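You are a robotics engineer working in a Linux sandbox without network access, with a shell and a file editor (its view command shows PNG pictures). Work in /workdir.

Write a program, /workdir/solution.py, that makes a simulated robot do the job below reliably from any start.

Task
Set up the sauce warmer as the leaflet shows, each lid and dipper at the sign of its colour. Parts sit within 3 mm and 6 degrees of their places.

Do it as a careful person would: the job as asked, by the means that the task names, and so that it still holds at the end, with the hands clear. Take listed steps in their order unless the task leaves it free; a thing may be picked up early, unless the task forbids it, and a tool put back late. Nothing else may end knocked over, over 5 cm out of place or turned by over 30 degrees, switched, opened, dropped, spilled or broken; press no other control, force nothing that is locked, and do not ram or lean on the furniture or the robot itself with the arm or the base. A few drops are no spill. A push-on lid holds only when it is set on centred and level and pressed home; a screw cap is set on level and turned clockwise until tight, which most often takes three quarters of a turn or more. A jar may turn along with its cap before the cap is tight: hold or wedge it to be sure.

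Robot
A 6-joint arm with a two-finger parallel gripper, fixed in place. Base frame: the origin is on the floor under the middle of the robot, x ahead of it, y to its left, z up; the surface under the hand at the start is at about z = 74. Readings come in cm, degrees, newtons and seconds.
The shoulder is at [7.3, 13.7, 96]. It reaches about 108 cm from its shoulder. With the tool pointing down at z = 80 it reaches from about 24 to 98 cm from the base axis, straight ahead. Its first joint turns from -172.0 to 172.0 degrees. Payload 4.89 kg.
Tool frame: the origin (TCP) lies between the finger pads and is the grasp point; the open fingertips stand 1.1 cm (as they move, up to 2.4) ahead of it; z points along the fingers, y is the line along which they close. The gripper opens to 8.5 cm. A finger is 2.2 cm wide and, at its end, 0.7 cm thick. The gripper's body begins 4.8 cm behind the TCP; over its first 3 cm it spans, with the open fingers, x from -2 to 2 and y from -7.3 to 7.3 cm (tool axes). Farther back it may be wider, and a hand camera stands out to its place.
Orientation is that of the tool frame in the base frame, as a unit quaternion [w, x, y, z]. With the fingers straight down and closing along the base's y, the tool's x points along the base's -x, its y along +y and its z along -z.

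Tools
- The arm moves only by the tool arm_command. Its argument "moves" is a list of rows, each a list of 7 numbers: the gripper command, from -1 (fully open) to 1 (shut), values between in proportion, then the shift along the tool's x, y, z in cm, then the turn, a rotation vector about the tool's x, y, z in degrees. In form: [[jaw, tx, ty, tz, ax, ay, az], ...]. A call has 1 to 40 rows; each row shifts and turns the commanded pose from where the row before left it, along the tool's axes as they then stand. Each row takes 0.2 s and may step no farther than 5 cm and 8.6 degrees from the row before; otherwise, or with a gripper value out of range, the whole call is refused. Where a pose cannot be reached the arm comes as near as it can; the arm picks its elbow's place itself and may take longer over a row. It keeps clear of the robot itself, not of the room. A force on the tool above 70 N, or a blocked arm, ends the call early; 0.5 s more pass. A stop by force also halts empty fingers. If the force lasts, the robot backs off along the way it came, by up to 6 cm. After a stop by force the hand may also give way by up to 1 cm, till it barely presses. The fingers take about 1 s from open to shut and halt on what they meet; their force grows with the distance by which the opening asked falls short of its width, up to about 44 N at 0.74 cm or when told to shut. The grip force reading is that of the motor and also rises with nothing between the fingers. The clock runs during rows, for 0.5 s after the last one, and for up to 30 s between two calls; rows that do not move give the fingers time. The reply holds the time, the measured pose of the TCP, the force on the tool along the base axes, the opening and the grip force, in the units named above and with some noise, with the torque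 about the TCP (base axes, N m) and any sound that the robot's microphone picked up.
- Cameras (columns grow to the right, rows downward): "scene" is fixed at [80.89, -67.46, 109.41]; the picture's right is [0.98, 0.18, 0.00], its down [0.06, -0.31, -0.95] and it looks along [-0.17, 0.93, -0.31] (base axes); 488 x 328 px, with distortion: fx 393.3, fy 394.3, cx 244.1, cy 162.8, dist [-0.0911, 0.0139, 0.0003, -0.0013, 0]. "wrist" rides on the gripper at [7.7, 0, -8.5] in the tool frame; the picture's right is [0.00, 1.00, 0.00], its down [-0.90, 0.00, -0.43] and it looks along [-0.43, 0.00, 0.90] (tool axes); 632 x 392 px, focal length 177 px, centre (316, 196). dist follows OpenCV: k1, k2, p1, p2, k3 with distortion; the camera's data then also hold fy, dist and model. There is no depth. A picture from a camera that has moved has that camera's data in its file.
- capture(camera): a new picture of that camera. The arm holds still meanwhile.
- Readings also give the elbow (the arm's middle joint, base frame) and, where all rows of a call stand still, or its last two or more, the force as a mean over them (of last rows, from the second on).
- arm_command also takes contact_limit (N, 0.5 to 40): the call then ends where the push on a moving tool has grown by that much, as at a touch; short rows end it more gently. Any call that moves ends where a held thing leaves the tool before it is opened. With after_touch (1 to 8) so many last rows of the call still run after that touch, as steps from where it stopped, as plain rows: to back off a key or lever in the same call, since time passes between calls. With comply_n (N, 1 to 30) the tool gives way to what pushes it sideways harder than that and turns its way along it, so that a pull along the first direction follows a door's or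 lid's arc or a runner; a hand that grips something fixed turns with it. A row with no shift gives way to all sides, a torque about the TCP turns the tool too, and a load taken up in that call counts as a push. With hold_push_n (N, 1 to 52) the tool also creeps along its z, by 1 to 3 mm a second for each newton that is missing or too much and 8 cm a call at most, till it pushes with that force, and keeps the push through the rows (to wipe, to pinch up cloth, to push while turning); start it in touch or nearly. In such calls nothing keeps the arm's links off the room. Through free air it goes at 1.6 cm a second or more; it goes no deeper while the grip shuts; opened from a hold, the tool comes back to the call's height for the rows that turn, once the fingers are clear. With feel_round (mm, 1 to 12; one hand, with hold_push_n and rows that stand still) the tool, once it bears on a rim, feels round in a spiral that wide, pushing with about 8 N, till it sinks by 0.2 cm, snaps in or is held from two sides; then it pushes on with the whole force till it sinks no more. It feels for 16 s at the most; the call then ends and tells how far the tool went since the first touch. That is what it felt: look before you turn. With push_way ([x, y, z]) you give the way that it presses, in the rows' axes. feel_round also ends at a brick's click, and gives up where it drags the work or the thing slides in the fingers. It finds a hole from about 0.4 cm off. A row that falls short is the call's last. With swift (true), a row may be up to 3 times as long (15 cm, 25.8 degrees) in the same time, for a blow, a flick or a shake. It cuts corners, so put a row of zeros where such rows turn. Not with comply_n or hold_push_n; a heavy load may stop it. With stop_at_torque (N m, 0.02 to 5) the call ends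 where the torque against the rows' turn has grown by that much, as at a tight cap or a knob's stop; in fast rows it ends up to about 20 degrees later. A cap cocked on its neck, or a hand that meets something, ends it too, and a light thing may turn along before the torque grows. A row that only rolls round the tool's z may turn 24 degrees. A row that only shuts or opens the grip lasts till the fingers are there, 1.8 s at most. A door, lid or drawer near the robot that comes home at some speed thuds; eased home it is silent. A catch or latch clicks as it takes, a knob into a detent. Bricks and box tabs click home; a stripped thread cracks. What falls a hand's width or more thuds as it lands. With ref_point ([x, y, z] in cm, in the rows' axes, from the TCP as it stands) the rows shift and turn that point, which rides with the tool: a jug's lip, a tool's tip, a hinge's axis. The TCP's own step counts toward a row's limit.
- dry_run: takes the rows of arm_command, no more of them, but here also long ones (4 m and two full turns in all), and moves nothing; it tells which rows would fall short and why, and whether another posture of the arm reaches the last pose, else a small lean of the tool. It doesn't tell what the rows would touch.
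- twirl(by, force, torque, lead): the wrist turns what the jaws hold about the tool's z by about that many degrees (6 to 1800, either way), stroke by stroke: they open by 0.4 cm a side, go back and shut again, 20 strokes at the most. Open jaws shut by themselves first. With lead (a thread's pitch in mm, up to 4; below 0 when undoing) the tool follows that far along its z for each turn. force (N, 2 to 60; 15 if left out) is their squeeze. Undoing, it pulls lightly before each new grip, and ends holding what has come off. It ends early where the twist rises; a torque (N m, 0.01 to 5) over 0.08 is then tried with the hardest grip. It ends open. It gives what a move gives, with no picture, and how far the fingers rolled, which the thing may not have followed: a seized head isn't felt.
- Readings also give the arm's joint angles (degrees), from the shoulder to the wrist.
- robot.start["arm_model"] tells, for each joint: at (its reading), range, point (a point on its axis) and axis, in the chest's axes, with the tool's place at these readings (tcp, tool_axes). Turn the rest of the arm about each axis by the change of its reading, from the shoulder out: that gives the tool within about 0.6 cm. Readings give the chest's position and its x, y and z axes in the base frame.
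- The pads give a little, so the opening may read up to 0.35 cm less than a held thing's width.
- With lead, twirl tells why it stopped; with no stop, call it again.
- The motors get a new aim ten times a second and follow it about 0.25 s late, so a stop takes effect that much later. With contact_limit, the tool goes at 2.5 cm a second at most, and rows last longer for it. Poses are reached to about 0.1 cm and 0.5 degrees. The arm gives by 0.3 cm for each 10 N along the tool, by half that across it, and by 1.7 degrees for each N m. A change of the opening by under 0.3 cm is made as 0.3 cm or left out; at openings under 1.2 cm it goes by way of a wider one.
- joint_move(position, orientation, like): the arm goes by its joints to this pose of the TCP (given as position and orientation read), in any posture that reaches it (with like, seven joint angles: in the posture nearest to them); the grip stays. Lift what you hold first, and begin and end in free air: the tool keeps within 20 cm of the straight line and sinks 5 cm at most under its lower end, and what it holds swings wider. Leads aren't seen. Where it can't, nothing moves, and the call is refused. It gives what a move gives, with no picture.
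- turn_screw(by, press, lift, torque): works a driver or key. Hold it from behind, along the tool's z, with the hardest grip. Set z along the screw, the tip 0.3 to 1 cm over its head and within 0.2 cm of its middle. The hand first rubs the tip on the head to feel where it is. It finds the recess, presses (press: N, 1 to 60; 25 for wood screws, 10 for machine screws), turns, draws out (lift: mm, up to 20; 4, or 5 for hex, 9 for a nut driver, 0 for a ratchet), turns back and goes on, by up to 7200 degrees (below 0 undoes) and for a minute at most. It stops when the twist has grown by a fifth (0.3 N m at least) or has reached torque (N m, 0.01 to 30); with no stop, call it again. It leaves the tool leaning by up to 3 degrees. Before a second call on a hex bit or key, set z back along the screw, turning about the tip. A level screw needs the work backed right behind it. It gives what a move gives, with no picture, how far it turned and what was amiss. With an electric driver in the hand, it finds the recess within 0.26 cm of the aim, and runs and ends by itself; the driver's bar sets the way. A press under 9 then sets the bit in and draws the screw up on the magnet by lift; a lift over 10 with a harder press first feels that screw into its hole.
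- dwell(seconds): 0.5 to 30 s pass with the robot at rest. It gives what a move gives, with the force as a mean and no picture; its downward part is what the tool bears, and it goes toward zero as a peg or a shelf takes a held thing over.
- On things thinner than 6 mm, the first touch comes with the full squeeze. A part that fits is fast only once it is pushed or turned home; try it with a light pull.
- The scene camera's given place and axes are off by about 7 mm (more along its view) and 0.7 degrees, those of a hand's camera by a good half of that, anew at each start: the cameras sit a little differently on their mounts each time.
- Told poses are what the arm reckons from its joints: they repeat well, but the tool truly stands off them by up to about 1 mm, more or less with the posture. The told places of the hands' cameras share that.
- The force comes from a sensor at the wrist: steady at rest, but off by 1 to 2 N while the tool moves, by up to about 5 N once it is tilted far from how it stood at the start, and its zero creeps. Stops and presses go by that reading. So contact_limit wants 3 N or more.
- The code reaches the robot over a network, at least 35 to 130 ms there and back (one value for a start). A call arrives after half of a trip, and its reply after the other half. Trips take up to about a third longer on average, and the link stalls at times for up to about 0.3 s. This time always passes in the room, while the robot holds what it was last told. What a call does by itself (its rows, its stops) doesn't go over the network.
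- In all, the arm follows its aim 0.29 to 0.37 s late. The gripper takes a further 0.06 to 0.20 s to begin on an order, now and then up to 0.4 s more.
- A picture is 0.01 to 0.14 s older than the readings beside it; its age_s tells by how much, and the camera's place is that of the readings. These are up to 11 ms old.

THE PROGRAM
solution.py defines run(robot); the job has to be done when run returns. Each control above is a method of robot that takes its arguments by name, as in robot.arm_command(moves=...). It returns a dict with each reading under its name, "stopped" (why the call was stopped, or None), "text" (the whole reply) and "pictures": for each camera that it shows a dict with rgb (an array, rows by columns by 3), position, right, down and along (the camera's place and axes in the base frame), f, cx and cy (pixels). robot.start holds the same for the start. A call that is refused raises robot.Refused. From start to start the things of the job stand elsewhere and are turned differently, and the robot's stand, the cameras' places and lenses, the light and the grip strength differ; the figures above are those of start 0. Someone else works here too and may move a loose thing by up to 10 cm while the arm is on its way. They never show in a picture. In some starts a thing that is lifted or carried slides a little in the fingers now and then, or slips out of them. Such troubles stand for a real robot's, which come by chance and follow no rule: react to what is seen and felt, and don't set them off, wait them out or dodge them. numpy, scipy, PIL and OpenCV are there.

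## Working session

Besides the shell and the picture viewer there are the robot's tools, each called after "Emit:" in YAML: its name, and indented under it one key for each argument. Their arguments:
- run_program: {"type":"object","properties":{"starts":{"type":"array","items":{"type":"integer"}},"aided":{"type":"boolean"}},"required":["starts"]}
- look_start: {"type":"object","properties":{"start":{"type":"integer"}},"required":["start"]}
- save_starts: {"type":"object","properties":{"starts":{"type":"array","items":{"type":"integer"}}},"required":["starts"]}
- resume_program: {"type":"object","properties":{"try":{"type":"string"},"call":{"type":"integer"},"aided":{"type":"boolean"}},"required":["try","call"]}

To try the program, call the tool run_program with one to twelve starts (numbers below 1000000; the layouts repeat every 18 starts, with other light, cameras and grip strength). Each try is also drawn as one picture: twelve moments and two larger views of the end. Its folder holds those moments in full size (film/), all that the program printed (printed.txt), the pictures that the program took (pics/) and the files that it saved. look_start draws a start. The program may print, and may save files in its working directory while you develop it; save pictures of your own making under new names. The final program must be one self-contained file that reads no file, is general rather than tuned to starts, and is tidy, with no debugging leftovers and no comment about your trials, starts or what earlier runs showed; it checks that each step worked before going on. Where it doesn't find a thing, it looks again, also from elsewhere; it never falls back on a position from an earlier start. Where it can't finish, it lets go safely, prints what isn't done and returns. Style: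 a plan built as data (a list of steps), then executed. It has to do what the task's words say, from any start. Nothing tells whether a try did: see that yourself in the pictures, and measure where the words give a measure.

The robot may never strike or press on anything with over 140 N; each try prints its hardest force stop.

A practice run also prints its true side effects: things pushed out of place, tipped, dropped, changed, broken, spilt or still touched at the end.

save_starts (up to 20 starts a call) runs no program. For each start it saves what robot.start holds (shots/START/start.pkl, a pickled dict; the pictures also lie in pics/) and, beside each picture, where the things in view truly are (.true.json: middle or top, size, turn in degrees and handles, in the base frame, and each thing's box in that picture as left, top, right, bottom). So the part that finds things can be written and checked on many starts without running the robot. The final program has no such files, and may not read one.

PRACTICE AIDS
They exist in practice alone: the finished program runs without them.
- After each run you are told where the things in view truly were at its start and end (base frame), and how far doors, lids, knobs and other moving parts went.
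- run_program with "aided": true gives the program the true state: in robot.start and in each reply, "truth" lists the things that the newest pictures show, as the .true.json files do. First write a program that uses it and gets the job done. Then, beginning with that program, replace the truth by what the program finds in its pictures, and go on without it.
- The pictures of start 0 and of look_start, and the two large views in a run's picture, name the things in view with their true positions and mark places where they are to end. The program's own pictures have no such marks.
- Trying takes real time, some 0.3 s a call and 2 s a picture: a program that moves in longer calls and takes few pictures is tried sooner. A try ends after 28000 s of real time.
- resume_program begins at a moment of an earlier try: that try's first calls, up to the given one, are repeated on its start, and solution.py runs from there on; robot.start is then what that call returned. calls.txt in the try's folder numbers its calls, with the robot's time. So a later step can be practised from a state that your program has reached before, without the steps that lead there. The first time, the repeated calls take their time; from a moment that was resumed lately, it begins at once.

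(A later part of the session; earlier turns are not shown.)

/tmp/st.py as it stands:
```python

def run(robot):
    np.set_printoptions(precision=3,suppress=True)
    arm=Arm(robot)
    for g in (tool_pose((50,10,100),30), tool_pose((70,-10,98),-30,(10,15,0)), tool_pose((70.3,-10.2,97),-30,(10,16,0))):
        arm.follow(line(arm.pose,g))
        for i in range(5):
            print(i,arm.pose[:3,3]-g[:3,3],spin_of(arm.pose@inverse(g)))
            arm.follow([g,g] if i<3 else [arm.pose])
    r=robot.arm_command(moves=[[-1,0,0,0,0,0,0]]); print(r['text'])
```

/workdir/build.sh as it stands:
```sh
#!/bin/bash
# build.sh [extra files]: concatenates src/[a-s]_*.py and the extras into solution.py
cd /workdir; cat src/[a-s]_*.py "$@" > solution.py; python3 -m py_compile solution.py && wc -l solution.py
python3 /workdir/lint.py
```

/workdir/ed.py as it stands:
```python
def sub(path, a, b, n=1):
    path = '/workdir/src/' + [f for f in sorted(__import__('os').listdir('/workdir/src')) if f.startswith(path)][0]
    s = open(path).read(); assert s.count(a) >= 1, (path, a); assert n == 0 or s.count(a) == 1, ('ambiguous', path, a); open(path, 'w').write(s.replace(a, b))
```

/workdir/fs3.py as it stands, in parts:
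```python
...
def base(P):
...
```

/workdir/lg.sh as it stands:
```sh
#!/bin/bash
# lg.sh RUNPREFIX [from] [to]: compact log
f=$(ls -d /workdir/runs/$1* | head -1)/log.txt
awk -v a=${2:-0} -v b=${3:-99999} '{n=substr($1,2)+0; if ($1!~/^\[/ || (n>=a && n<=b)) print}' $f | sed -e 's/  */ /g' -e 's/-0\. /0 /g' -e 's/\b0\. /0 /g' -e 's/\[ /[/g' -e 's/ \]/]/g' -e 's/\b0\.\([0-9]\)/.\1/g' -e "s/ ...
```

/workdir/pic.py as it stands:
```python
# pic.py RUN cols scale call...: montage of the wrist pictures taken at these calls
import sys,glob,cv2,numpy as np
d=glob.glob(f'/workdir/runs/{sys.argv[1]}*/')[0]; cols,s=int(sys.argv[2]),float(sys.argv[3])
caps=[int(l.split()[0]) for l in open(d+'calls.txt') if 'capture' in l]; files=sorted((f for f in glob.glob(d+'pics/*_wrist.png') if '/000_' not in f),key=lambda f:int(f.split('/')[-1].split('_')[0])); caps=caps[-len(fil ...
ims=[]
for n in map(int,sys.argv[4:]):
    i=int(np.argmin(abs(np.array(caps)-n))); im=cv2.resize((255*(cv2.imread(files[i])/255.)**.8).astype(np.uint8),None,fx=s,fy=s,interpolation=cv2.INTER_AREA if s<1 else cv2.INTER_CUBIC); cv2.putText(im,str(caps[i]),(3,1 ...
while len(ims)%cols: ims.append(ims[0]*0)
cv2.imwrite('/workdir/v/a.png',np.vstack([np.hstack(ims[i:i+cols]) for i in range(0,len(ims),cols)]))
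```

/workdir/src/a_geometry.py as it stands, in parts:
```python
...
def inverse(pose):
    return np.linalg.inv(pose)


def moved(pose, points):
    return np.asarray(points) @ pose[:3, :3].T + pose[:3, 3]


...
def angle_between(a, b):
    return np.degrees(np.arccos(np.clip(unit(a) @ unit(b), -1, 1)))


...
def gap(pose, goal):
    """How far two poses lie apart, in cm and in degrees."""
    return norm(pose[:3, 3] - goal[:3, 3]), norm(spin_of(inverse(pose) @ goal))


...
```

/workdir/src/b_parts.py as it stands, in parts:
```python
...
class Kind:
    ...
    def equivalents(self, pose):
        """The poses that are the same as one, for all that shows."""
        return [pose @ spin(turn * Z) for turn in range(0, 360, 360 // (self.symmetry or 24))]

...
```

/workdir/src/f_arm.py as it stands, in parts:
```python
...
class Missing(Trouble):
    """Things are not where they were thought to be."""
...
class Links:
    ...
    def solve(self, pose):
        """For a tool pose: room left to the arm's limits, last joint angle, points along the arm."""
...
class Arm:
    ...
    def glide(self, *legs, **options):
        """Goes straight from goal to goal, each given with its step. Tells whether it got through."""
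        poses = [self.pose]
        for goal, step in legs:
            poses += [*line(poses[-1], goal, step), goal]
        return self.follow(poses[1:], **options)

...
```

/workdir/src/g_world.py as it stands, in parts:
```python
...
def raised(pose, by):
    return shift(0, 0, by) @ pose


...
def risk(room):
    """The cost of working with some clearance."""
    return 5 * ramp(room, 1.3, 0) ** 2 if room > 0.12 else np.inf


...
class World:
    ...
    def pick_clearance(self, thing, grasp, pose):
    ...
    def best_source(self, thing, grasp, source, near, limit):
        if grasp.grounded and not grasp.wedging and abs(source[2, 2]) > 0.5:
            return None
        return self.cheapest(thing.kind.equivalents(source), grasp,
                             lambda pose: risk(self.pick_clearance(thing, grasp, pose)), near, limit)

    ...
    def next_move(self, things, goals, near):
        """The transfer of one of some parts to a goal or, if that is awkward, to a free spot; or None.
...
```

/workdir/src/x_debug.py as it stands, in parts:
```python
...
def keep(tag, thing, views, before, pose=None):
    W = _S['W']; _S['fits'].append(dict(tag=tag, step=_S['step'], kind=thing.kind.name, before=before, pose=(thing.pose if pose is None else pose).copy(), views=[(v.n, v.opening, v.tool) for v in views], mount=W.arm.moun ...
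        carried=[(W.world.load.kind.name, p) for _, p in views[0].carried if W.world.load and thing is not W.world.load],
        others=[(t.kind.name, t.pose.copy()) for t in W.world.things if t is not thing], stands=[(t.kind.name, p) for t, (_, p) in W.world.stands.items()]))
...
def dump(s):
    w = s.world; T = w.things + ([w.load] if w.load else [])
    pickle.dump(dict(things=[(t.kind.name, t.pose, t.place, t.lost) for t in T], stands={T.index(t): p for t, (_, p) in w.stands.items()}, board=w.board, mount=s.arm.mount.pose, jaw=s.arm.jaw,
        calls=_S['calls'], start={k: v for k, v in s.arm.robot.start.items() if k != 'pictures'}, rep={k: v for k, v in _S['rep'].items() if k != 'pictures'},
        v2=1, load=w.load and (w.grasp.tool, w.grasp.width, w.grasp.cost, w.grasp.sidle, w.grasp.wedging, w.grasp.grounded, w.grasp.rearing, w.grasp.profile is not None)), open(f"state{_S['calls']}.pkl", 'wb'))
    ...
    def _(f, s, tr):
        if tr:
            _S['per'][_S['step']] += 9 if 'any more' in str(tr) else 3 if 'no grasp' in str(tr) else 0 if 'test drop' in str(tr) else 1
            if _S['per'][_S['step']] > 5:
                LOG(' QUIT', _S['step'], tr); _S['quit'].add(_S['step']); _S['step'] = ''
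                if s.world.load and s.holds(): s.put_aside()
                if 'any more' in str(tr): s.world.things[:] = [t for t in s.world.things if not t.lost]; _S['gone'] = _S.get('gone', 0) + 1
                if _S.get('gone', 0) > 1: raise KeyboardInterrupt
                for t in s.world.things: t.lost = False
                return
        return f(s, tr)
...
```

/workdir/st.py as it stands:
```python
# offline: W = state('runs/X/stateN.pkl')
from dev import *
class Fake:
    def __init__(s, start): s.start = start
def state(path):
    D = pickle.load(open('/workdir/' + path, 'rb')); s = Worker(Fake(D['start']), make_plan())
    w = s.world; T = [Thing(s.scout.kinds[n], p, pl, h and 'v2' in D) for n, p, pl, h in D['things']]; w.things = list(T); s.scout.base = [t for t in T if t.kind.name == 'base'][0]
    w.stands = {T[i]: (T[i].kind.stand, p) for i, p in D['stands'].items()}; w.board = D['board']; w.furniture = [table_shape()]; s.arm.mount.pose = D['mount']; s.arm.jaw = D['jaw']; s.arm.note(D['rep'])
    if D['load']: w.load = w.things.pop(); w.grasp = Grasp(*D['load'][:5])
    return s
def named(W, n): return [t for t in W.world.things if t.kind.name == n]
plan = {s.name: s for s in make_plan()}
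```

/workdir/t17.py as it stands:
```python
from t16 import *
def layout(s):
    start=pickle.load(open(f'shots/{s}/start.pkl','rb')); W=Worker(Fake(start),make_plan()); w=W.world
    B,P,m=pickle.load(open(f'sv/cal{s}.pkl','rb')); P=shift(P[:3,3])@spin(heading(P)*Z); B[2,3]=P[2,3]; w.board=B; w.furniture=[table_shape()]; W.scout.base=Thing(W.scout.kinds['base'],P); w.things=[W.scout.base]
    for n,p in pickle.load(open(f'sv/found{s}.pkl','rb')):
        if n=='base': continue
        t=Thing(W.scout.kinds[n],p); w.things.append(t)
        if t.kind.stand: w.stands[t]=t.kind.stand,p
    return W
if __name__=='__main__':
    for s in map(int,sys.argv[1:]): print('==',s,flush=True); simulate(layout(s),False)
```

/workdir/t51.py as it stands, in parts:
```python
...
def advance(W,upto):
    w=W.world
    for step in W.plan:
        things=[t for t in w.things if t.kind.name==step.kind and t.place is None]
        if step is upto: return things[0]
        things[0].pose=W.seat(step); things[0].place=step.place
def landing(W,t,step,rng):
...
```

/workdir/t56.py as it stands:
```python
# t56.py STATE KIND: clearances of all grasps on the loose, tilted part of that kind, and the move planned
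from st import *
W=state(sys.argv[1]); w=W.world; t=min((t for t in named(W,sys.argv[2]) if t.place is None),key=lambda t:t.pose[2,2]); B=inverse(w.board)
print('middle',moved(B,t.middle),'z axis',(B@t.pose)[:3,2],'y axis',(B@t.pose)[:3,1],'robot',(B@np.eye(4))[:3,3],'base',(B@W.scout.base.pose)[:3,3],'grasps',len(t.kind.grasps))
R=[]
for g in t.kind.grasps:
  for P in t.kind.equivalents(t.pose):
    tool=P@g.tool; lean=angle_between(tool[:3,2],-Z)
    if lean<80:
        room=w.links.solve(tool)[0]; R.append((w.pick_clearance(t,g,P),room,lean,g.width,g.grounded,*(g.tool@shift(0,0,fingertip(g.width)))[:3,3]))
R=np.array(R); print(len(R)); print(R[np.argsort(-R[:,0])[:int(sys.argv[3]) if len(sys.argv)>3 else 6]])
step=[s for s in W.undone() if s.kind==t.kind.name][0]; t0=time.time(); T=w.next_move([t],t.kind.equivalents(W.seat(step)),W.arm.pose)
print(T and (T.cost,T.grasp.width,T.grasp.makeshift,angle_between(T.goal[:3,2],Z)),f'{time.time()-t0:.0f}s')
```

```bash
cd /workdir && cat > t70.py <<'EOF'
# best pick clearance for random landings (fast): t70.py KIND N layouts
from t51 import *
def best(w,t):
    R=[]
    for g in t.kind.grasps:
      if g.grounded and abs(t.pose[2,2])>.5: continue
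      for P in t.kind.equivalents(t.pose):
        tool=P@g.tool; lean=angle_between(tool[:3,2],-Z)
        if lean<70 and w.links.solve(tool)[0]>0:
            R.append((w.pick_clearance(t,g,P),lean,g.width,g.grounded))
            if R[-1][0]>.3: return R[-1]
    return max(R,default=(-9,))
if __name__=='__main__':
  word,N=sys.argv[1],int(sys.argv[2]); C=[]; keep=[]
  for s in map(int,sys.argv[3:]):
    rng=np.random.default_rng(s)
    for i in range(N):
        W=layout(s); steps=[x for x in W.plan if word in x.kind]; step=steps[rng.integers(len(steps))]; t=advance(W,step); w=W.world
        t.pose=landing(W,t,step,rng); b=best(w,t); C.append(b[0]); Bi=inverse(W.scout.base.pose)
        if b[0]<=.12: print(f"{s}.{i} {step.name} in base {moved(Bi,t.middle).round(1)} z axis {(Bi@t.pose)[:3,2].round(1)}",np.round(b,2),flush=True); keep.append((s,step.name,t.pose))
  C=np.array(C); print(word,len(C),[(x,int((C<=x).sum())) for x in (.12,-.1,-.35)]); pickle.dump(keep,open(f'sv/stuck_{word}.pkl','wb'))
EOF
(timeout 500 python t70.py sign 12 0 3 7 12 15 > v/l0 2>&1 & timeout 500 python t70.py dipper 12 1 4 8 12 14 > v/l1 2>&1; wait); cat v/l0 v/l1
```

```text
0.1 green sign in base [-17.8  -0.5   2. ] z axis [ 0.2 -1.   0. ] [-0.41  0.    4.38  1.  ]
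0.2 red sign in base [4.5 2.6 2. ] z axis [-0.3  0.9  0. ] [-0.44  0.    4.38  1.  ]
0.4 red sign in base [-3.9  3.9  2. ] z axis [-0.9 -0.5  0. ] [-0.59  6.    5.2   0.  ]
0.6 green sign in base [-18.3  -0.4   0.1] z axis [-0.4  0.9  0. ] [-0.1 55.   5.2  1. ]
0.8 yellow sign in base [-19.2  -0.5   0.1] z axis [-0.2 -1.   0. ] [-0.08  0.    4.38  1.  ]
3.0 red sign in base [ 17.7 -14.2   0.1] z axis [-0.4  0.9  0. ] [-0.    0.    4.38  1.  ]
12.2 red sign in base [ 16.6 -11.3   0.2] z axis [-1.  -0.2  0. ] [-0.02 15.    5.2   0.  ]
12.10 green sign in base [ 17.3 -14.3   0.2] z axis [-0.3  0.9  0. ] [0.04 0.   4.38 1.  ]
sign 60 [(0.12, 8), (-0.1, 3), (-0.35, 3)]
1.2 green dipper in base [12.7 -9.4  1.1] z axis [ 0.9  0.3 -0.2] [-0.14 11.22  3.6   0.  ]
1.7 red dipper in base [18.6 11.3  1.1] z axis [ 1.  -0.1 -0.2] [-0.07 40.92  0.98  0.  ]
1.8 red dipper in base [8.  7.4 3. ] z axis [-1.   0.2 -0.2] [-0.35 34.83  3.6   0.  ]
12.7 yellow dipper in base [15.9 14.2  0.4] z axis [ 1.   0.3 -0.2] [-0.03 11.22  3.6   0.  ]
14.0 yellow dipper in base [-19.8   0.3   1.1] z axis [ 0.1  1.  -0.2] [ 0.05 26.63  3.6   0.  ]
dipper 60 [(0.12, 5), (-0.1, 2), (-0.35, 1)]
```

```bash
cd /workdir && python - <<'EOF'
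from ed import sub
sub('g_','''    def best_source(self, thing, grasp, source, near, limit):''','''    def best_source(self, thing, grasp, source, near, limit, leeway=0.0):''')
sub('g_','''lambda pose: risk(self.pick_clearance(thing, grasp, pose)), near, limit)''','''lambda pose: risk(self.pick_clearance(thing, grasp, pose) + leeway), near, limit)''')
sub('g_','''    def next_move(self, things, goals, near):''','''    def next_move(self, things, goals, near, leeway=0.0):''')
sub('g_','''        A way by several moves costs what the worst of them does.
''','''        A way by several moves costs what the worst of them does. With some leeway, the fingers may
        brush other things as they go for the part.
''')
sub('g_','''self.best_source(thing, grasp, thing.pose, near, limit))}''','''self.best_source(thing, grasp, thing.pose, near, limit, leeway))}''')
sub('m_','''        transfer = world.next_move(things, goals, self.arm.pose)
        if transfer is None:
            raise Missing(things, "no grasp is clear")
''','''        for leeway in (0, 0.25, 0.5):
            if transfer := world.next_move(things, goals, self.arm.pose, leeway):
                break
        else:
            raise Missing(things, "no grasp is clear")
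''')
sub('m_','''        if not arm.glide((raised(far, over), 0.5), (raised(beside, over), 0.4), (raised(tool, over), 0.3),
                         contact_limit=8):
''','''        arm.glide((raised(far, over), 0.5), (raised(beside, over), 0.4), (raised(tool, over), 0.3), contact_limit=8)
        if gap(arm.pose, raised(tool, over))[0] > 0.4:
''')
sub('m_','ATTEMPTS = 16','ATTEMPTS = 24')
sub('f_','weight = 5','weight = 6')
EOF
for d in runs/02[6-9]* runs/03[0-9]* runs/04*; do [ -f $d/log.txt ] && grep -q "held thing left" $d/log.txt && { echo -n "$(basename $d): "; awk '/: pick at/{s=$2" "$3; n++} /held thing left/{printf "%s(#%d) ", s, n} /w1.[34].*|.*SLID w1.[34]/{ } END{print " picks " n}' $d/log.txt; }; done; grep -h "SLID w1.[34]" runs/03[3-9]*/log.txt runs/04*/log.txt | cut -c1-120 | head -20
```

```text
027_start0: right pot:(#9) right pot:(#9)  picks 9
027_start2: middle pot:(#8) middle pot:(#8)  picks 18
027_start5: yellow sign:(#20)  picks 20
028_start2: (#0)  picks 
029_start2: (#0)  picks 
035_start21: green lid:(#11) green sign:(#21) green sign:(#21)  picks 27
035_start24: red dipper:(#15) red dipper:(#15)  picks 19
035_start32: yellow dipper:(#14)  picks 20
037_start34: middle pot:(#8) right pot:(#10) right pot:(#10)  picks 22
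038_start25: middle candle:(#2) middle candle:(#2) middle candle:(#3) middle candle:(#3) middle candle:(#6) middle candle:(#6)  picks 11
040_start8: left candle:(#1)  picks 9
043_start15: red dipper:(#23)  picks 34
[181]   SLID w1.40 e0.77 c1.0 s0.2 [-0.04 -0.03  0.35] [-1.2  0.  -0.4] 
[167]   SLID w1.39 e0.90 c1.0 s0.2 [-0.08  0.01  0.48] [-0.2 -0.3 -0. ] 
[152]   SLID w1.37 e0.85 c1.0 s0.2 [-0.08  0.    0.29] [-0.1  0.3 -0.3] 
[151]   SLID w1.40 e0.84 c1.0 s0.2 [-0.06 -0.03  0.3 ] [-0.4  0.1 -0.1] 
[153]   SLID w1.40 e0.88 c1.0 s0.2 [0.   0.08 0.39] [-0.2  0.  -0.1] 
[153]   SLID w1.37 e0.80 c1.0 s0.2 [-0.02 -0.01  0.4 ] [ 0.1 -0.3  0.1] 
[167]   SLID w1.37 e0.85 c1.0 s0.2 [-0.07 -0.01  0.26] [ 0.1  0.2 -0.4] 
[171]   SLID w1.37 e0.81 c1.0 s0.2 [-0.04  0.01  0.33] [0.  0.3 0.1] 
[172]   SLID w1.40 e0.87 c1.0 s0.2 [-0.06  0.01  0.3 ] [-0.2  0.1 -0.1] 
[158]   SLID w1.40 e0.83 c1.0 s0.2 [-0.01 -0.02  0.34] [-0.3  0.5 -0.1] 
[163]   SLID w1.37 e0.79 c1.0 s0.2 [0.01 0.03 0.42] [ 0.2 -0.4 -0.3] 
[163]   SLID w1.41 e0.80 c1.0 s0.2 [-0.04  0.08  0.35] [-0.1 -0.  -0.1] 
[161]   SLID w1.36 e0.88 c1.0 s0.2 [-0.04  0.08  0.35] [-0.   0.  -0.2] 
[164]   SLID w1.40 e0.75 c1.0 s0.2 [ 0.01 -0.01  0.42] [-0.3  0.6 -0. ] 
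[168]   SLID w1.39 e0.79 c1.0 s0.2 [-0.05  0.04  0.37] [-0.4  0.3 -0.3] 
[165]   SLID w1.40 e0.77 c1.0 s0.2 [0.02 0.05 0.29] [-0.7  0.1  0.1] 
[164]   SLID w1.40 e0.81 c1.0 s0.2 [-0.01 -0.02  0.34] [-0.3  0.  -0.1] 
[184]   SLID w1.36 e0.81 c1.0 s0.2 [-0.05  0.02  0.3 ] [0.4 0.5 0.4] 
[187]   SLID w1.36 e0.67 c1.0 s0.2 [ 0.19 -0.08 -0.15] [-0.8 -1.3 -0.4] 
[140]   SLID w1.39 e0.81 c1.0 s0.2 [ 0.   -0.01  0.37] [ 0.   0.4 -0.1] 
```

```bash
cd /workdir && sed -i "s/\[_S\['step'\]\] > 5:/[_S['step']] > 7:/" src/x_debug.py && echo '{"p":{"dipper":1,"sign":1},"n":1,"skip":[],"seed":5,"at":[0.25,1.15]}' > inject.txt && ./build.sh src/x_debug.py
```

```text
2393 solution.py
long lines: []
```

Emit:
run_program:
  starts: [5,9,13,16]
  aided: true

```text
start 5: the program ran to its end; ended at 2168 s after 971 calls; force stops 0; side effects: none; picture: runs/044_start5/film.png
truly, at the start (base frame, cm): warmer base middle [57.4, 21.2, 77.0], turned -46.0 degrees; warming candle middle [58.0, 1.1, 76.1], turned 6.0 degrees; sauce pot middle [10.2, 39.1, 77.2], turned 64.0 degrees; yellow knob lid middle [77.7, -14.3, 76.6], turned -112.0 degrees; yellow dipper middle [84.5, 8.2, 82.0], turned 47.0 degrees; yellow dhal sign middle [64.1, -12.8, 77.2], turned -46.0 degrees; warming candle middle [42.5, 16.5, 76.1], turned -145.0 degrees; sauce pot middle [26.1, 41.9, 77.6], turned 131.0 degrees; green knob lid middle [93.4, -3.8, 76.6], turned 12.0 degrees; green dipper middle [72.4, -4.7, 82.0], turned -46.0 degrees; green chutney sign middle [68.0, -9.0, 77.2], turned -46.0 degrees; warming candle middle [30.4, 13.8, 75.8], turned 105.0 degrees; sauce pot middle [30.4, 54.4, 77.6], turned 127.0 degrees; red knob lid middle [67.9, -22.5, 76.6], turned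 174.0 degrees; red dipper middle [79.6, -0.6, 82.0], turned -34.0 degrees; red sambal sign middle [57.8, -6.4, 77.2], turned -46.0 degrees
truly, at the end (base frame, cm): warmer base middle [57.4, 21.2, 77.0], turned -46.0 degrees; warming candle middle [56.8, 20.5, 77.9], turned 20.0 degrees; sauce pot middle [63.0, 14.2, 83.0], turned -4.0 degrees; yellow knob lid middle [50.5, 27.0, 86.6], turned -82.0 degrees; yellow dipper middle [55.8, 32.2, 83.8], turned -43.0 degrees; yellow dhal sign middle [45.6, 22.2, 79.0], turned -45.0 degrees; sauce pot middle [56.8, 20.5, 83.0], turned 103.0 degrees; green knob lid middle [56.8, 20.5, 86.6], turned 27.0 degrees; green dipper middle [62.1, 25.9, 83.8], turned -45.0 degrees; green chutney sign middle [51.9, 15.8, 79.0], turned -45.0 degrees; warming candle middle [63.0, 14.1, 77.9], turned 151.0 degrees; sauce pot middle [50.5, 27.1, 83.0], turned 96.0 degrees; red knob lid middle [63.0, 14.2, 86.6], turned -156.0 degrees; red dipper middle [68.5, 19.4, 83.8], turned -45.0 degrees; red sambal sign middle [58.2, 9.3, 79.0], turned -46.0 degrees; end panel middle [66.5, 10.5, 81.4], turned -46.0 degrees
yellow dipper: the arm was stopped on its way: test drop
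green dipper: the arm was stopped on its way: test drop
red dipper: the arm was stopped on its way: test drop
yellow sign: the arm was stopped on its way: test drop
green sign: the arm was stopped on its way: test drop
green sign: not where it was: green sign
green sign: it slipped out of the fingers
red sign: the arm was stopped on its way: test drop
the warmer is set up

start 9: the program crashed; ended at 444 s after 219 calls; force stops 0; side effects: none; picture: runs/044_start9/film.png
truly, at the start (base frame, cm): warmer base middle [63.8, 27.9, 77.0], turned -45.0 degrees; warming candle middle [43.2, 16.4, 76.1], turned 130.0 degrees; sauce pot middle [17.3, 42.8, 77.6], turned -55.0 degrees; yellow knob lid middle [93.1, -2.8, 76.6], turned -92.0 degrees; yellow dipper middle [100.7, 20.9, 75.7], turned -42.0 degrees; yellow dhal sign middle [70.9, -6.0, 77.2], turned -45.0 degrees; warming candle middle [48.3, 22.3, 76.1], turned -48.0 degrees; sauce pot middle [31.8, 50.8, 77.6], turned -45.0 degrees; green knob lid middle [101.0, 8.1, 76.2], turned 101.0 degrees; green dipper middle [78.9, 0.5, 82.0], turned -17.0 degrees; green chutney sign middle [74.8, -2.2, 77.2], turned -45.0 degrees; warming candle middle [66.1, -9.5, 75.7], turned -25.0 degrees; sauce pot middle [44.8, 63.2, 77.4], turned -78.0 degrees; red knob lid middle [81.5, -15.2, 76.6], turned 8.0 degrees; red dipper middle [83.8, 9.7, 82.0], turned 8.0 degrees; red sambal sign middle [64.5, 0.3, 77.2], turned -45.0 degrees
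truly, at the end (base frame, cm): warmer base middle [66.9, 24.2, 77.0], turned -48.0 degrees; warming candle middle [66.2, 23.5, 77.9], turned 140.0 degrees; sauce pot middle [17.3, 42.8, 77.6], turned -55.0 degrees; yellow knob lid middle [93.1, -2.8, 76.6], turned -92.0 degrees; yellow dipper middle [100.7, 20.9, 75.7], turned -42.0 degrees; yellow dhal sign middle [70.9, -6.0, 77.2], turned -45.0 degrees; warming candle middle [60.2, 30.3, 77.9], turned -51.0 degrees; sauce pot middle [31.8, 50.8, 77.6], turned -45.0 degrees; green knob lid middle [101.0, 8.1, 76.2], turned 101.0 degrees; green dipper middle [78.9, 0.5, 82.0], turned -17.0 degrees; green chutney sign middle [74.8, -2.2, 77.2], turned -45.0 degrees; sauce pot middle [44.9, 63.2, 77.4], turned -78.0 degrees; red knob lid middle [81.5, -15.2, 76.6], turned 8.0 degrees; red dipper middle [83.8, 9.7, 82.0], turned 8.0 degrees; red sambal sign middle [64.5, 0.3, 77.2], turned -45.0 degrees; end panel middle [56.8, 34.1, 81.4], turned -48.0 degrees
      [ 0.  ,  0.22, -0.97,  2.83],
       [ 0.  ,  0.  ,  0.  ,  1.  ]]), array([[ 0.  , -0.9 , -0.44, -4.24],
       [-1.  ,  0.  ,  0.  ,  0.  ],
       [ 0.  ,  0.44, -0.9 ,  3.49],
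       [ 0.  ,  0.  ,  0.  ,  1.  ]]), array([[ 0.  , -0.57, -0.82, -4.01],
       [-1.  ,  0.  ,  0.  ,  0.  ],
       [ 0.  ,  0.82, -0.57,  3.29],
       [ 0.  ,  0.  ,  0.  ,  1.  ]])), grounded=True, rearing=False, makeshift=False, blind=False, profile=None), Grasp(tool=array([[ 0.  ,  0.73,  0.68,  4.09],
       [ 1.  ,  0.  ,  0.  ,  0.  ],
       [ 0.  ,  0.68, -0.73,  0.69],
       [ 0.  ,  0.  ,  0.  ,  1.  ]]), width=1.45, cost=0.0, sidle=0.0, wedging=(array([[ 0.  ,  1.  ,  0.  ,  4.5 ],
       [ 1.  ,  0.  ,  0.  ,  0.  ],
       [ 0.  ,  0.  , -1.  ,  1.35],
       [ 0.  ,  0.  ,  0.  ,  1.  ]]), array([[ 0.  ,  0.97,  0.22,  4.37],
       [ 1.  ,  0.  ,  0.  ,  0.  ],
       [ 0.  ,  0.22, -0.97,  2.83],
       [ 0.  ,  0.  ,  0.  ,  1.  ]]), array([[ 0.  ,  0.9 ,  0.44,  4.24],
       [ 1.  ,  0.  ,  0.  ,  0.  ],
       [ 0.  ,  0.44, -0.9 ,  3.49],
       [ 0.  ,  0.  ,  0.  ,  1.  ]]), array([[ 0.  ,  0.57,  0.82,  4.01],
       [ 1.  ,  0.  ,  0.  ,  0.  ],
       [ 0.  ,  0.82, -0.57,  3.29],
       [ 0.  ,  0.  ,  0.  ,  1.  ]])), grounded=True, rearing=False, makeshift=False, blind=False, profile=None), Grasp(tool=array([[ 0.  , -0.73,  0.68,  4.09],
       [-1.  ,  0.  ,  0.  ,  0.  ],
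       [ 0.  , -0.68, -0.73,  0.69],
       [ 0.  ,  0.  ,  0.  ,  1.  ]]), width=1.45, cost=0.0, sidle=0.0, wedging=(array([[ 0.  , -1.  ,  0.  ,  4.5 ],
       [-1.  ,  0.  ,  0.  ,  0.  ],
       [ 0.  ,  0.  , -1.  ,  1.35],
       [ 0.  ,  0.  ,  0.  ,  1.  ]]), array([[ 0.  , -0.97,  0.22,  4.37],
       [-1.  ,  0.  ,  0.  ,  0.  ],
       [ 0.  , -0.22, -0.97,  2.83],
       [ 0.  ,  0.  ,  0.  ,  1.  ]]), array([[ 0.  , -0.9 ,  0.44,  4.24],
       [-1.  ,  0.  ,  0.  ,  0.  ],
       [ 0.  , -0.44, -0.9 ,  3.49],
       [ 0.  ,  0.  ,  0.  ,  1.  ]]), array([[ 0.  , -0.57,  0.82,  4.01],
       [-1.  ,  0.  ,  0.  ,  0.  ],
       [ 0.  , -0.82, -0.57,  3.29],
       [ 0.  ,  0.  ,  0.  ,  1.  ]])), grounded=True, rearing=False, makeshift=False, blind=False, profile=None)], stand=<<run_path>.Shape object at 0x7ffad13f59d0>, entry=1.2, drop=0.0, play=0.04, steady=(0,)), pose=array([[-0.92, -0.34, -0.17, 57.77],
       [ 0.34, -0.94,  0.02, 31.01],
       [-0.17, -0.04,  0.98, 89.64],
       [ 0.  ,  0.  ,  0.  ,  1.  ]]), place=None, lost=True) is not in list

start 13: the program ran to its end; ended at 2035 s after 963 calls; force stops 0; side effects: none; picture: runs/044_start13/film.png
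truly, at the start (base frame, cm): warmer base middle [59.4, 19.1, 77.0], turned -45.0 degrees; warming candle middle [36.6, 15.0, 76.1], turned 172.0 degrees; sauce pot middle [14.5, 34.4, 77.6], turned 98.0 degrees; yellow knob lid middle [82.2, -12.9, 76.6], turned -45.0 degrees; yellow dipper middle [87.2, 3.7, 82.0], turned -157.0 degrees; yellow dhal sign middle [66.5, -14.8, 77.2], turned -45.0 degrees; warming candle middle [61.9, -18.7, 75.7], turned -63.0 degrees; sauce pot middle [21.8, 43.1, 77.6], turned 136.0 degrees; green knob lid middle [94.5, -7.3, 76.6], turned 173.0 degrees; green dipper middle [74.7, -6.6, 82.0], turned -45.0 degrees; green chutney sign middle [70.4, -11.0, 77.2], turned -45.0 degrees; warming candle middle [42.1, 5.8, 76.1], turned 32.0 degrees; sauce pot middle [33.4, 53.0, 77.6], turned -61.0 degrees; red knob lid middle [74.1, -21.1, 76.6], turned -45.0 degrees; red dipper middle [79.4, 2.9, 82.0], turned 125.0 degrees; red sambal sign middle [60.1, -8.5, 77.2], turned -45.0 degrees
truly, at the end (base frame, cm): warmer base middle [59.4, 19.1, 77.0], turned -45.0 degrees; warming candle middle [58.7, 18.4, 77.9], turned 165.0 degrees; sauce pot middle [14.5, 34.4, 77.6], turned 98.0 degrees; yellow knob lid middle [82.2, -12.9, 76.6], turned -45.0 degrees; yellow dipper middle [57.6, 30.1, 83.8], turned -50.0 degrees; yellow dhal sign middle [47.5, 20.0, 79.0], turned 136.0 degrees; warming candle middle [65.1, 12.0, 77.9], turned -19.0 degrees; sauce pot middle [21.8, 43.1, 77.6], turned 136.0 degrees; green knob lid middle [94.5, -7.3, 76.6], turned 173.0 degrees; green dipper middle [63.9, 23.7, 83.8], turned -45.0 degrees; green chutney sign middle [53.9, 13.6, 79.0], turned -45.0 degrees; warming candle middle [52.3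, 24.7, 77.9], turned 65.0 degrees; sauce pot middle [33.4, 53.0, 77.6], turned -61.0 degrees; red knob lid middle [74.1, -21.1, 76.6], turned -45.0 degrees; red dipper middle [70.4, 17.4, 83.8], turned -46.0 degrees; red sambal sign middle [60.2, 7.3, 79.0], turned -45.0 degrees
top plate: it slipped out of the fingers
top plate: no grasp is clear
top plate: no grasp is clear
top plate: no grasp is clear
yellow dipper: the arm was stopped on its way: test drop
green dipper: the arm was stopped on its way: test drop
red dipper: the arm was stopped on its way: test drop
yellow sign: the arm was stopped on its way: test drop
green sign: the arm was stopped on its way: test drop
red sign: the arm was stopped on its way: test drop
red sign: it slipped out of the fingers
the warmer is set up

start 16: the program ran to its end; ended at 2796 s after 1263 calls; force stops 0; side effects: none; picture: runs/044_start16/film.png
truly, at the start (base frame, cm): warmer base middle [38.5, 45.5, 77.0], turned 0.0 degrees; warming candle middle [42.2, 31.1, 76.1], turned 174.0 degrees; sauce pot middle [-5.3, 22.2, 77.6], turned -47.0 degrees; yellow knob lid middle [83.1, 38.7, 76.5], turned -134.0 degrees; yellow dipper middle [69.0, 55.0, 82.0], turned 76.0 degrees; yellow dhal sign middle [67.5, 26.5, 77.2], turned 0.0 degrees; warming candle middle [23.2, 28.4, 76.1], turned -18.0 degrees; sauce pot middle [-0.3, 39.0, 77.6], turned 0.0 degrees; green knob lid middle [79.5, 52.4, 76.6], turned 69.0 degrees; green dipper middle [67.5, 38.2, 82.0], turned 0.0 degrees; green chutney sign middle [67.5, 32.0, 77.2], turned 0.0 degrees; warming candle middle [41.7, 20.6, 75.7], turned -137.0 degrees; sauce pot middle [1.1, 50.9, 77.6], turned -86.0 degrees; red knob lid middle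 [82.1, 22.1, 76.6], turned 159.0 degrees; red dipper middle [63.6, 45.9, 82.0], turned -140.0 degrees; red sambal sign middle [58.5, 26.5, 77.2], turned 0.0 degrees
truly, at the end (base frame, cm): warmer base middle [38.5, 45.5, 77.0], turned 0.0 degrees; warming candle middle [29.5, 44.6, 77.9], turned -171.0 degrees; sauce pot middle [47.5, 44.5, 83.0], turned -101.0 degrees; yellow knob lid middle [29.6, 44.6, 86.6], turned -105.0 degrees; yellow dipper middle [29.4, 52.0, 83.8], turned 0.0 degrees; yellow dhal sign middle [29.5, 37.7, 79.0], turned 0.0 degrees; warming candle middle [38.5, 44.5, 77.9], turned -18.0 degrees; sauce pot middle [29.6, 44.6, 83.0], turned -17.0 degrees; green knob lid middle [38.4, 44.6, 86.6], turned 83.0 degrees; green dipper middle [38.5, 52.1, 83.8], turned 0.0 degrees; green chutney sign middle [38.5, 37.7, 79.0], turned 1.0 degrees; warming candle middle [47.5, 44.5, 77.9], turned -105.0 degrees; sauce pot middle [38.4, 44.6, 83.0], turned -115.0 degrees; red knob lid middle [47.5, 44.6, 86.6], turned -171.0 degrees; red dipper middle [47.6, 52.0, 83.8], turned 0.0 degrees; red sambal sign middle [47.5, 37.7, 79.0], turned -180.0 degrees
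right pot: the fingers did not close on it as they should
yellow dipper: the arm was stopped on its way: test drop
green dipper: the arm was stopped on its way: test drop
green dipper: the arm was stopped on its way: stopped in row 22: the held thing left the tool; the commanded pose is now the measured one
red dipper: the arm was stopped on its way: test drop
yellow sign: the arm was stopped on its way: test drop
yellow sign: the fingers did not close on it as they should
yellow sign: the fingers did not close on it as they should
yellow sign: the fingers did not close on it as they should
green sign: the arm was stopped on its way: test drop
red sign: the arm was stopped on its way: test drop
the warmer is set up
```

```bash
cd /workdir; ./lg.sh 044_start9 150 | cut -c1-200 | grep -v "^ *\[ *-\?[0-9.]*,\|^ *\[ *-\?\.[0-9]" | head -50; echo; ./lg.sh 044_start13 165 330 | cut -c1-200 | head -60
```

```text
[155] hold w0.49 e0.58 c1.0 s0.8 [.04 0 -.01] [0 .2 0] 
[158] hold w0.49 e0.51 c1.0 s0.8 [0 0 0.] [0 0 -0.] 
[162] no slide after all
[162] hold w0.49 e0.57 c1.0 s0.8 [0 0 0.] [0 0 -0.] 
[167] home True [.04 -.06 .03] stopped
[170] SITS panel True [-.05 0 0] [-.3 .2 -.5] 
[170] top plate: pick at [-25.5 0 1.7] tilt 0 cost 3.0 w1.45 lean 43/43 clr .7/3.0 hid .3
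[179] SLID w1.37 e0.89 c1.0 s0.2 [-.02 .05 .41] [-.1 .1 -.1] 
[181] CMD {} stopped in row 18: the held thing left the tool| []
[181] TROUBLE the arm was stopped on its way: stopped in row 18: the held thing left the tool
[195] search plate 3 [] 1s
[195] search plate 26 [] 166s
[195] cands []
[207] search plate 3 [] 2s
[207] search plate 26 [] 203s
[207] cands []
[219] search plate 3 [] 6s
[219] search plate 26 [] 584s
[219] cands []
[219] QUIT top plate the plate is not to be seen any more
[219] Traceback (most recent call last):
 File "solution.py", line 2389, in run
 try: _run(_Robot(robot, pickle.load(open('/workdir/' + _RES, 'rb'))['start'] if _RES else robot.start))
 ~~~~^^^^^^^^^^^^^^^^^^^^^^^^^^^^^^^^^^^^^^^^^^^^^^^^^^^^^^^^^^^^^^^^^^^^^^^^^^^^^^^^^^^^^^^^^^^^^^
 File "solution.py", line 2221, in run
 worker.build()
 ~~~~~~~~~~~~^^
 File "solution.py", line 2166, in build
 self.attempt(step)
 ~~~~~~~~~~~~^^^^^^
 File "solution.py", line 2261, in <lambda>
 f = getattr(cls, name); setattr(cls, name, lambda s, *a, **k: g(f, s, *a, **k))
 ~^^^^^^^^^^^^^^^
 File "solution.py", line 2323, in _
 dump(s); _S['step'] = step.name; return f(s, step)
 ~~~~^^^
 File "solution.py", line 2313, in dump
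 pickle.dump(dict(things=[(t.kind.name, t.pose, t.place, t.lost) for t in T], stands={T.index(t): p for t, (_, p) in w.stands.items()}, board=w.board, mount=s.arm.mount.p
 ~~~~~~~^^^
ValueError: Thing(kind=Kind(name='plate', shape=<<run_path>.Shape object at 0x7ffad1c51a30>, symmetry=2, rests=((array([0., 0., 0.]), [1.5]),), tumbles=(array([0., 0., 0.

[219] END 1571s real, cpu 1063s, clock 443.9

[170] search plate 3 ['e0.92 c1.0 s1.5', 'e0.35 c1.0 s0.9'] 3s
[170] cands ['e0.92 c1.0 s1.5 [-25.5 -2.6 1.7] t0', 'e0.40 c1.0 s1.5 [-25.5 .2 1.8] t0', 'e0.35 c1.0 s0.9 [-25.5 -18.6 1.8] t0']
[179] cands ['e0.90 c1.0 s1.5 [-25.5 -2.6 1.7] t0']
[179] examine plate True e0.90 c1.0 s1.5 [-.02 .02 0] [0 0 .1] 
[179] found again plate [-25.5 0 6.7] -> [-25.5 -2.6 1.7] tilt 0
[198] SITS candle True [.11 .07 .02] [.3 -1.1 0] | true [.23 .11 -.26] tilt 0 inbase [-8.98 -1.05 2.9]
[198] SITS candle True [-.06 .01 0] [.1 -1. 0] | true [.09 .05 -.24] tilt 0 inbase [0 -.99 2.9]
[198] SITS candle True [-.08 .03 -.03] [.3 -.9 0] | true [.11 .06 -.2] tilt 0 inbase [9.05 -1. 2.9]
[198] SITS panel True [-.01 -.02 .01] [0 -.1 0] 
[198] refit panel True e0.73 c1.0 s1.6 [-.01 .09 -.07] [.1 -1. .1]
[198] SITS panel True [-.01 .07 -.07] [.3 -.7 -.3] 
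[198] TROUBLE no grasp is clear [5.2 3.6 19.5]
[210] cands ['e0.90 c1.0 s1.5 [-25.5 -2.6 1.8] t0', 'e0.40 c1.0 s1.5 [-25.5 .2 1.8] t0']
[219] cands ['e0.90 c1.0 s1.5 [-25.5 -2.6 1.7] t0']
[219] examine plate True e0.90 c1.0 s1.5 [-.01 .02 -.02] [0 0 .1] 
[219] found again plate [-25.5 -2.6 1.7] -> [-25.5 -2.6 1.7] tilt 0
[219] TROUBLE no grasp is clear [-21.2 -1.9 25.8]
[231] cands ['e0.90 c1.0 s1.5 [-25.5 -2.6 1.7] t0', 'e0.41 c1.0 s1.4 [-25.5 .1 1.8] t0']
[240] cands ['e0.91 c1.0 s1.5 [-25.5 -2.6 1.7] t0']
[240] examine plate True e0.91 c1.0 s1.5 [-.02 .01 0] [0 0 -0.] 
[240] found again plate [-25.5 -2.6 1.7] -> [-25.5 -2.6 1.7] tilt 0
[240] QUIT top plate no grasp is clear
[240] yellow dipper: pick at [30.5 15.3 7.] tilt 0 cost .4 w1.2 lean 0/0 clr 3.0/3.0 hid .0
[244] refit yellow dipper True e0.63 c1.0 s0.3 [.08 .02 0] [.3 -.1 -.1]
[248] hold w1.20 e0.73 c1.0 s0.3 [.02 .12 -.01] [-.3 .3 -.2] | true [.21 .04 -.15] tilt 1
[250] INJECT yellow dipper [-9. 14.4 18.3]
[251] TROUBLE the arm was stopped on its way: test drop [-9. 14.4 18.3]
[265] search yellow dipper 20 [] 3s
[265] cands ['e0.75 c1.0 s1.1 [-9. 13. 8.8] t0']
[274] search yellow dipper 20 [] 0s
[274] cands ['e0.66 c1.0 s1.0 [-9. 13. 8.8] t0', 'e0.66 c1.0 s1.0 [-9. 13. 8.8] t0', 'e0.65 c1.0 s1.0 [-9. 13. 8.8] t0']
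[274] examine yellow dipper True e0.66 c1.0 s1.0 [-.01 0 -.03] [0 0 .3] | true [.12 .1 -.19] tilt 0
[274] found again yellow dipper [-9. 13. 12.1] -> [-9. 13. 8.8] tilt 0
[293] SITS candle True [.13 .07 .02] [.4 -1.4 0] | true [.23 .12 -.25] tilt 0 inbase [-8.98 -1.06 2.9]
[293] SITS candle True [-.05 .01 -.01] [.5 -1.2 .1] | true [.08 .06 -.23] tilt 0 inbase [0 -.99 2.9]
[293] SITS candle True [-.08 .02 -.04] [.4 -1.1 0] | true [.1 .05 -.19] tilt 0 inbase [9.05 -.99 2.9]
[293] SITS panel True [.01 -.02 .02] [-.1 -.3 .1] 
[293] SITS panel True [0 .07 -.08] [.3 -.8 -.2] 
[302] search yellow dipper 20 [] 0s
[302] cands ['e0.70 c1.0 s1.0 [-9. 12.9 8.7] t0', 'e0.68 c1.0 s1.0 [-9.1 12.9 8.8] t0', 'e0.68 c1.0 s1.0 [-9.1 12.9 8.8] t0']
[302] examine yellow dipper True e0.70 c1.0 s1.0 [.06 -.02 -.06] [.3 .3 2.6] | true [.11 .12 -.14] tilt 0 inbase [-9.03 6.54 8.8]
[302] SITS yellow dipper True [.02 -.05 -.07] [0 0 -4.1] | true [.11 .12 -.14] tilt 0 inbase [-9.03 6.54 8.8]
[302] green dipper: pick at [29. -.9 7.] tilt 0 cost .1 w1.2 lean 0/0 clr 2.9/3.0 hid .0
[310] hold w1.20 e0.70 c1.0 s0.3 [-.11 .06 -.01] [-.3 -.6 -.2] | true [.17 .01 -.14] tilt 0
[312] CMD {} None | ['heard: thud']
[312] INJECT green dipper [5.7 11.7 23.6]
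[313] TROUBLE the arm was stopped on its way: test drop [5.7 11.7 23.6]
[327] search green dipper 20 [] 6s
[327] cands ['e0.70 c1.0 s1.4 [10.4 16.6 2.3] t114', 'e0.69 c1.0 s1.4 [10.3 16.6 2.2] t115', 'e0.69 c1.0 s1.4 [10.4 16.6 2.3] t114']
```

```bash
cd /workdir && ./lg.sh 044_start13 140 160 | cut -c1-200; ls runs/044_start13/state1* runs/044_start9/state1*; python t56.py runs/044_start13/state198.pkl plate 5; python pic.py 044_start9 2 1.2 186 189 192 195
```

```text
[142] hold w0.47 e0.39 c1.0 s0.6 [0 0 0.] [0 0 0.] 
[144] hold w0.47 e0.42 c1.0 s0.5 [0 0 0.] [0 0 0.] 
[145] home True [.09 0 -.02] stopped
[148] SITS panel True [0 -.02 0] [.1 .3 -.4] 
[148] top plate: pick at [-25.5 0 1.8] tilt 0 cost 3.0 w1.45 lean 43/43 clr .7/3.0 hid .3
[156] CMD {} stopped in row 39: the held thing left the tool| []
[156] TROUBLE it slipped out of the fingers [-25.5 -4.1 7.1]
runs/044_start13/state114.pkl
runs/044_start13/state131.pkl
runs/044_start13/state148.pkl
runs/044_start13/state156.pkl
runs/044_start13/state198.pkl
runs/044_start9/state113.pkl
runs/044_start9/state147.pkl
runs/044_start9/state170.pkl
runs/044_start9/state181.pkl
middle [-25.54  -2.6    1.75] z axis [ 0. -0.  1.] y axis [-1. -0. -0.] robot [-28.37 -48.9  -75.27] base [-0.02  6.52  0.  ] grasps 4
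8
[[ 0.03  5.29 43.    1.45  1.   -5.76  0.   -1.1 ]
 [ 0.03  5.29 43.    1.45  1.   -5.76  0.   -1.1 ]
 [ 0.03  5.29 43.    1.45  1.    5.76  0.   -1.1 ]
 [ 0.03  5.29 43.    1.45  1.    5.76  0.   -1.1 ]
 [ 0.03 17.08 43.    1.45  1.   -5.76  0.   -1.1 ]]
None 1s
```

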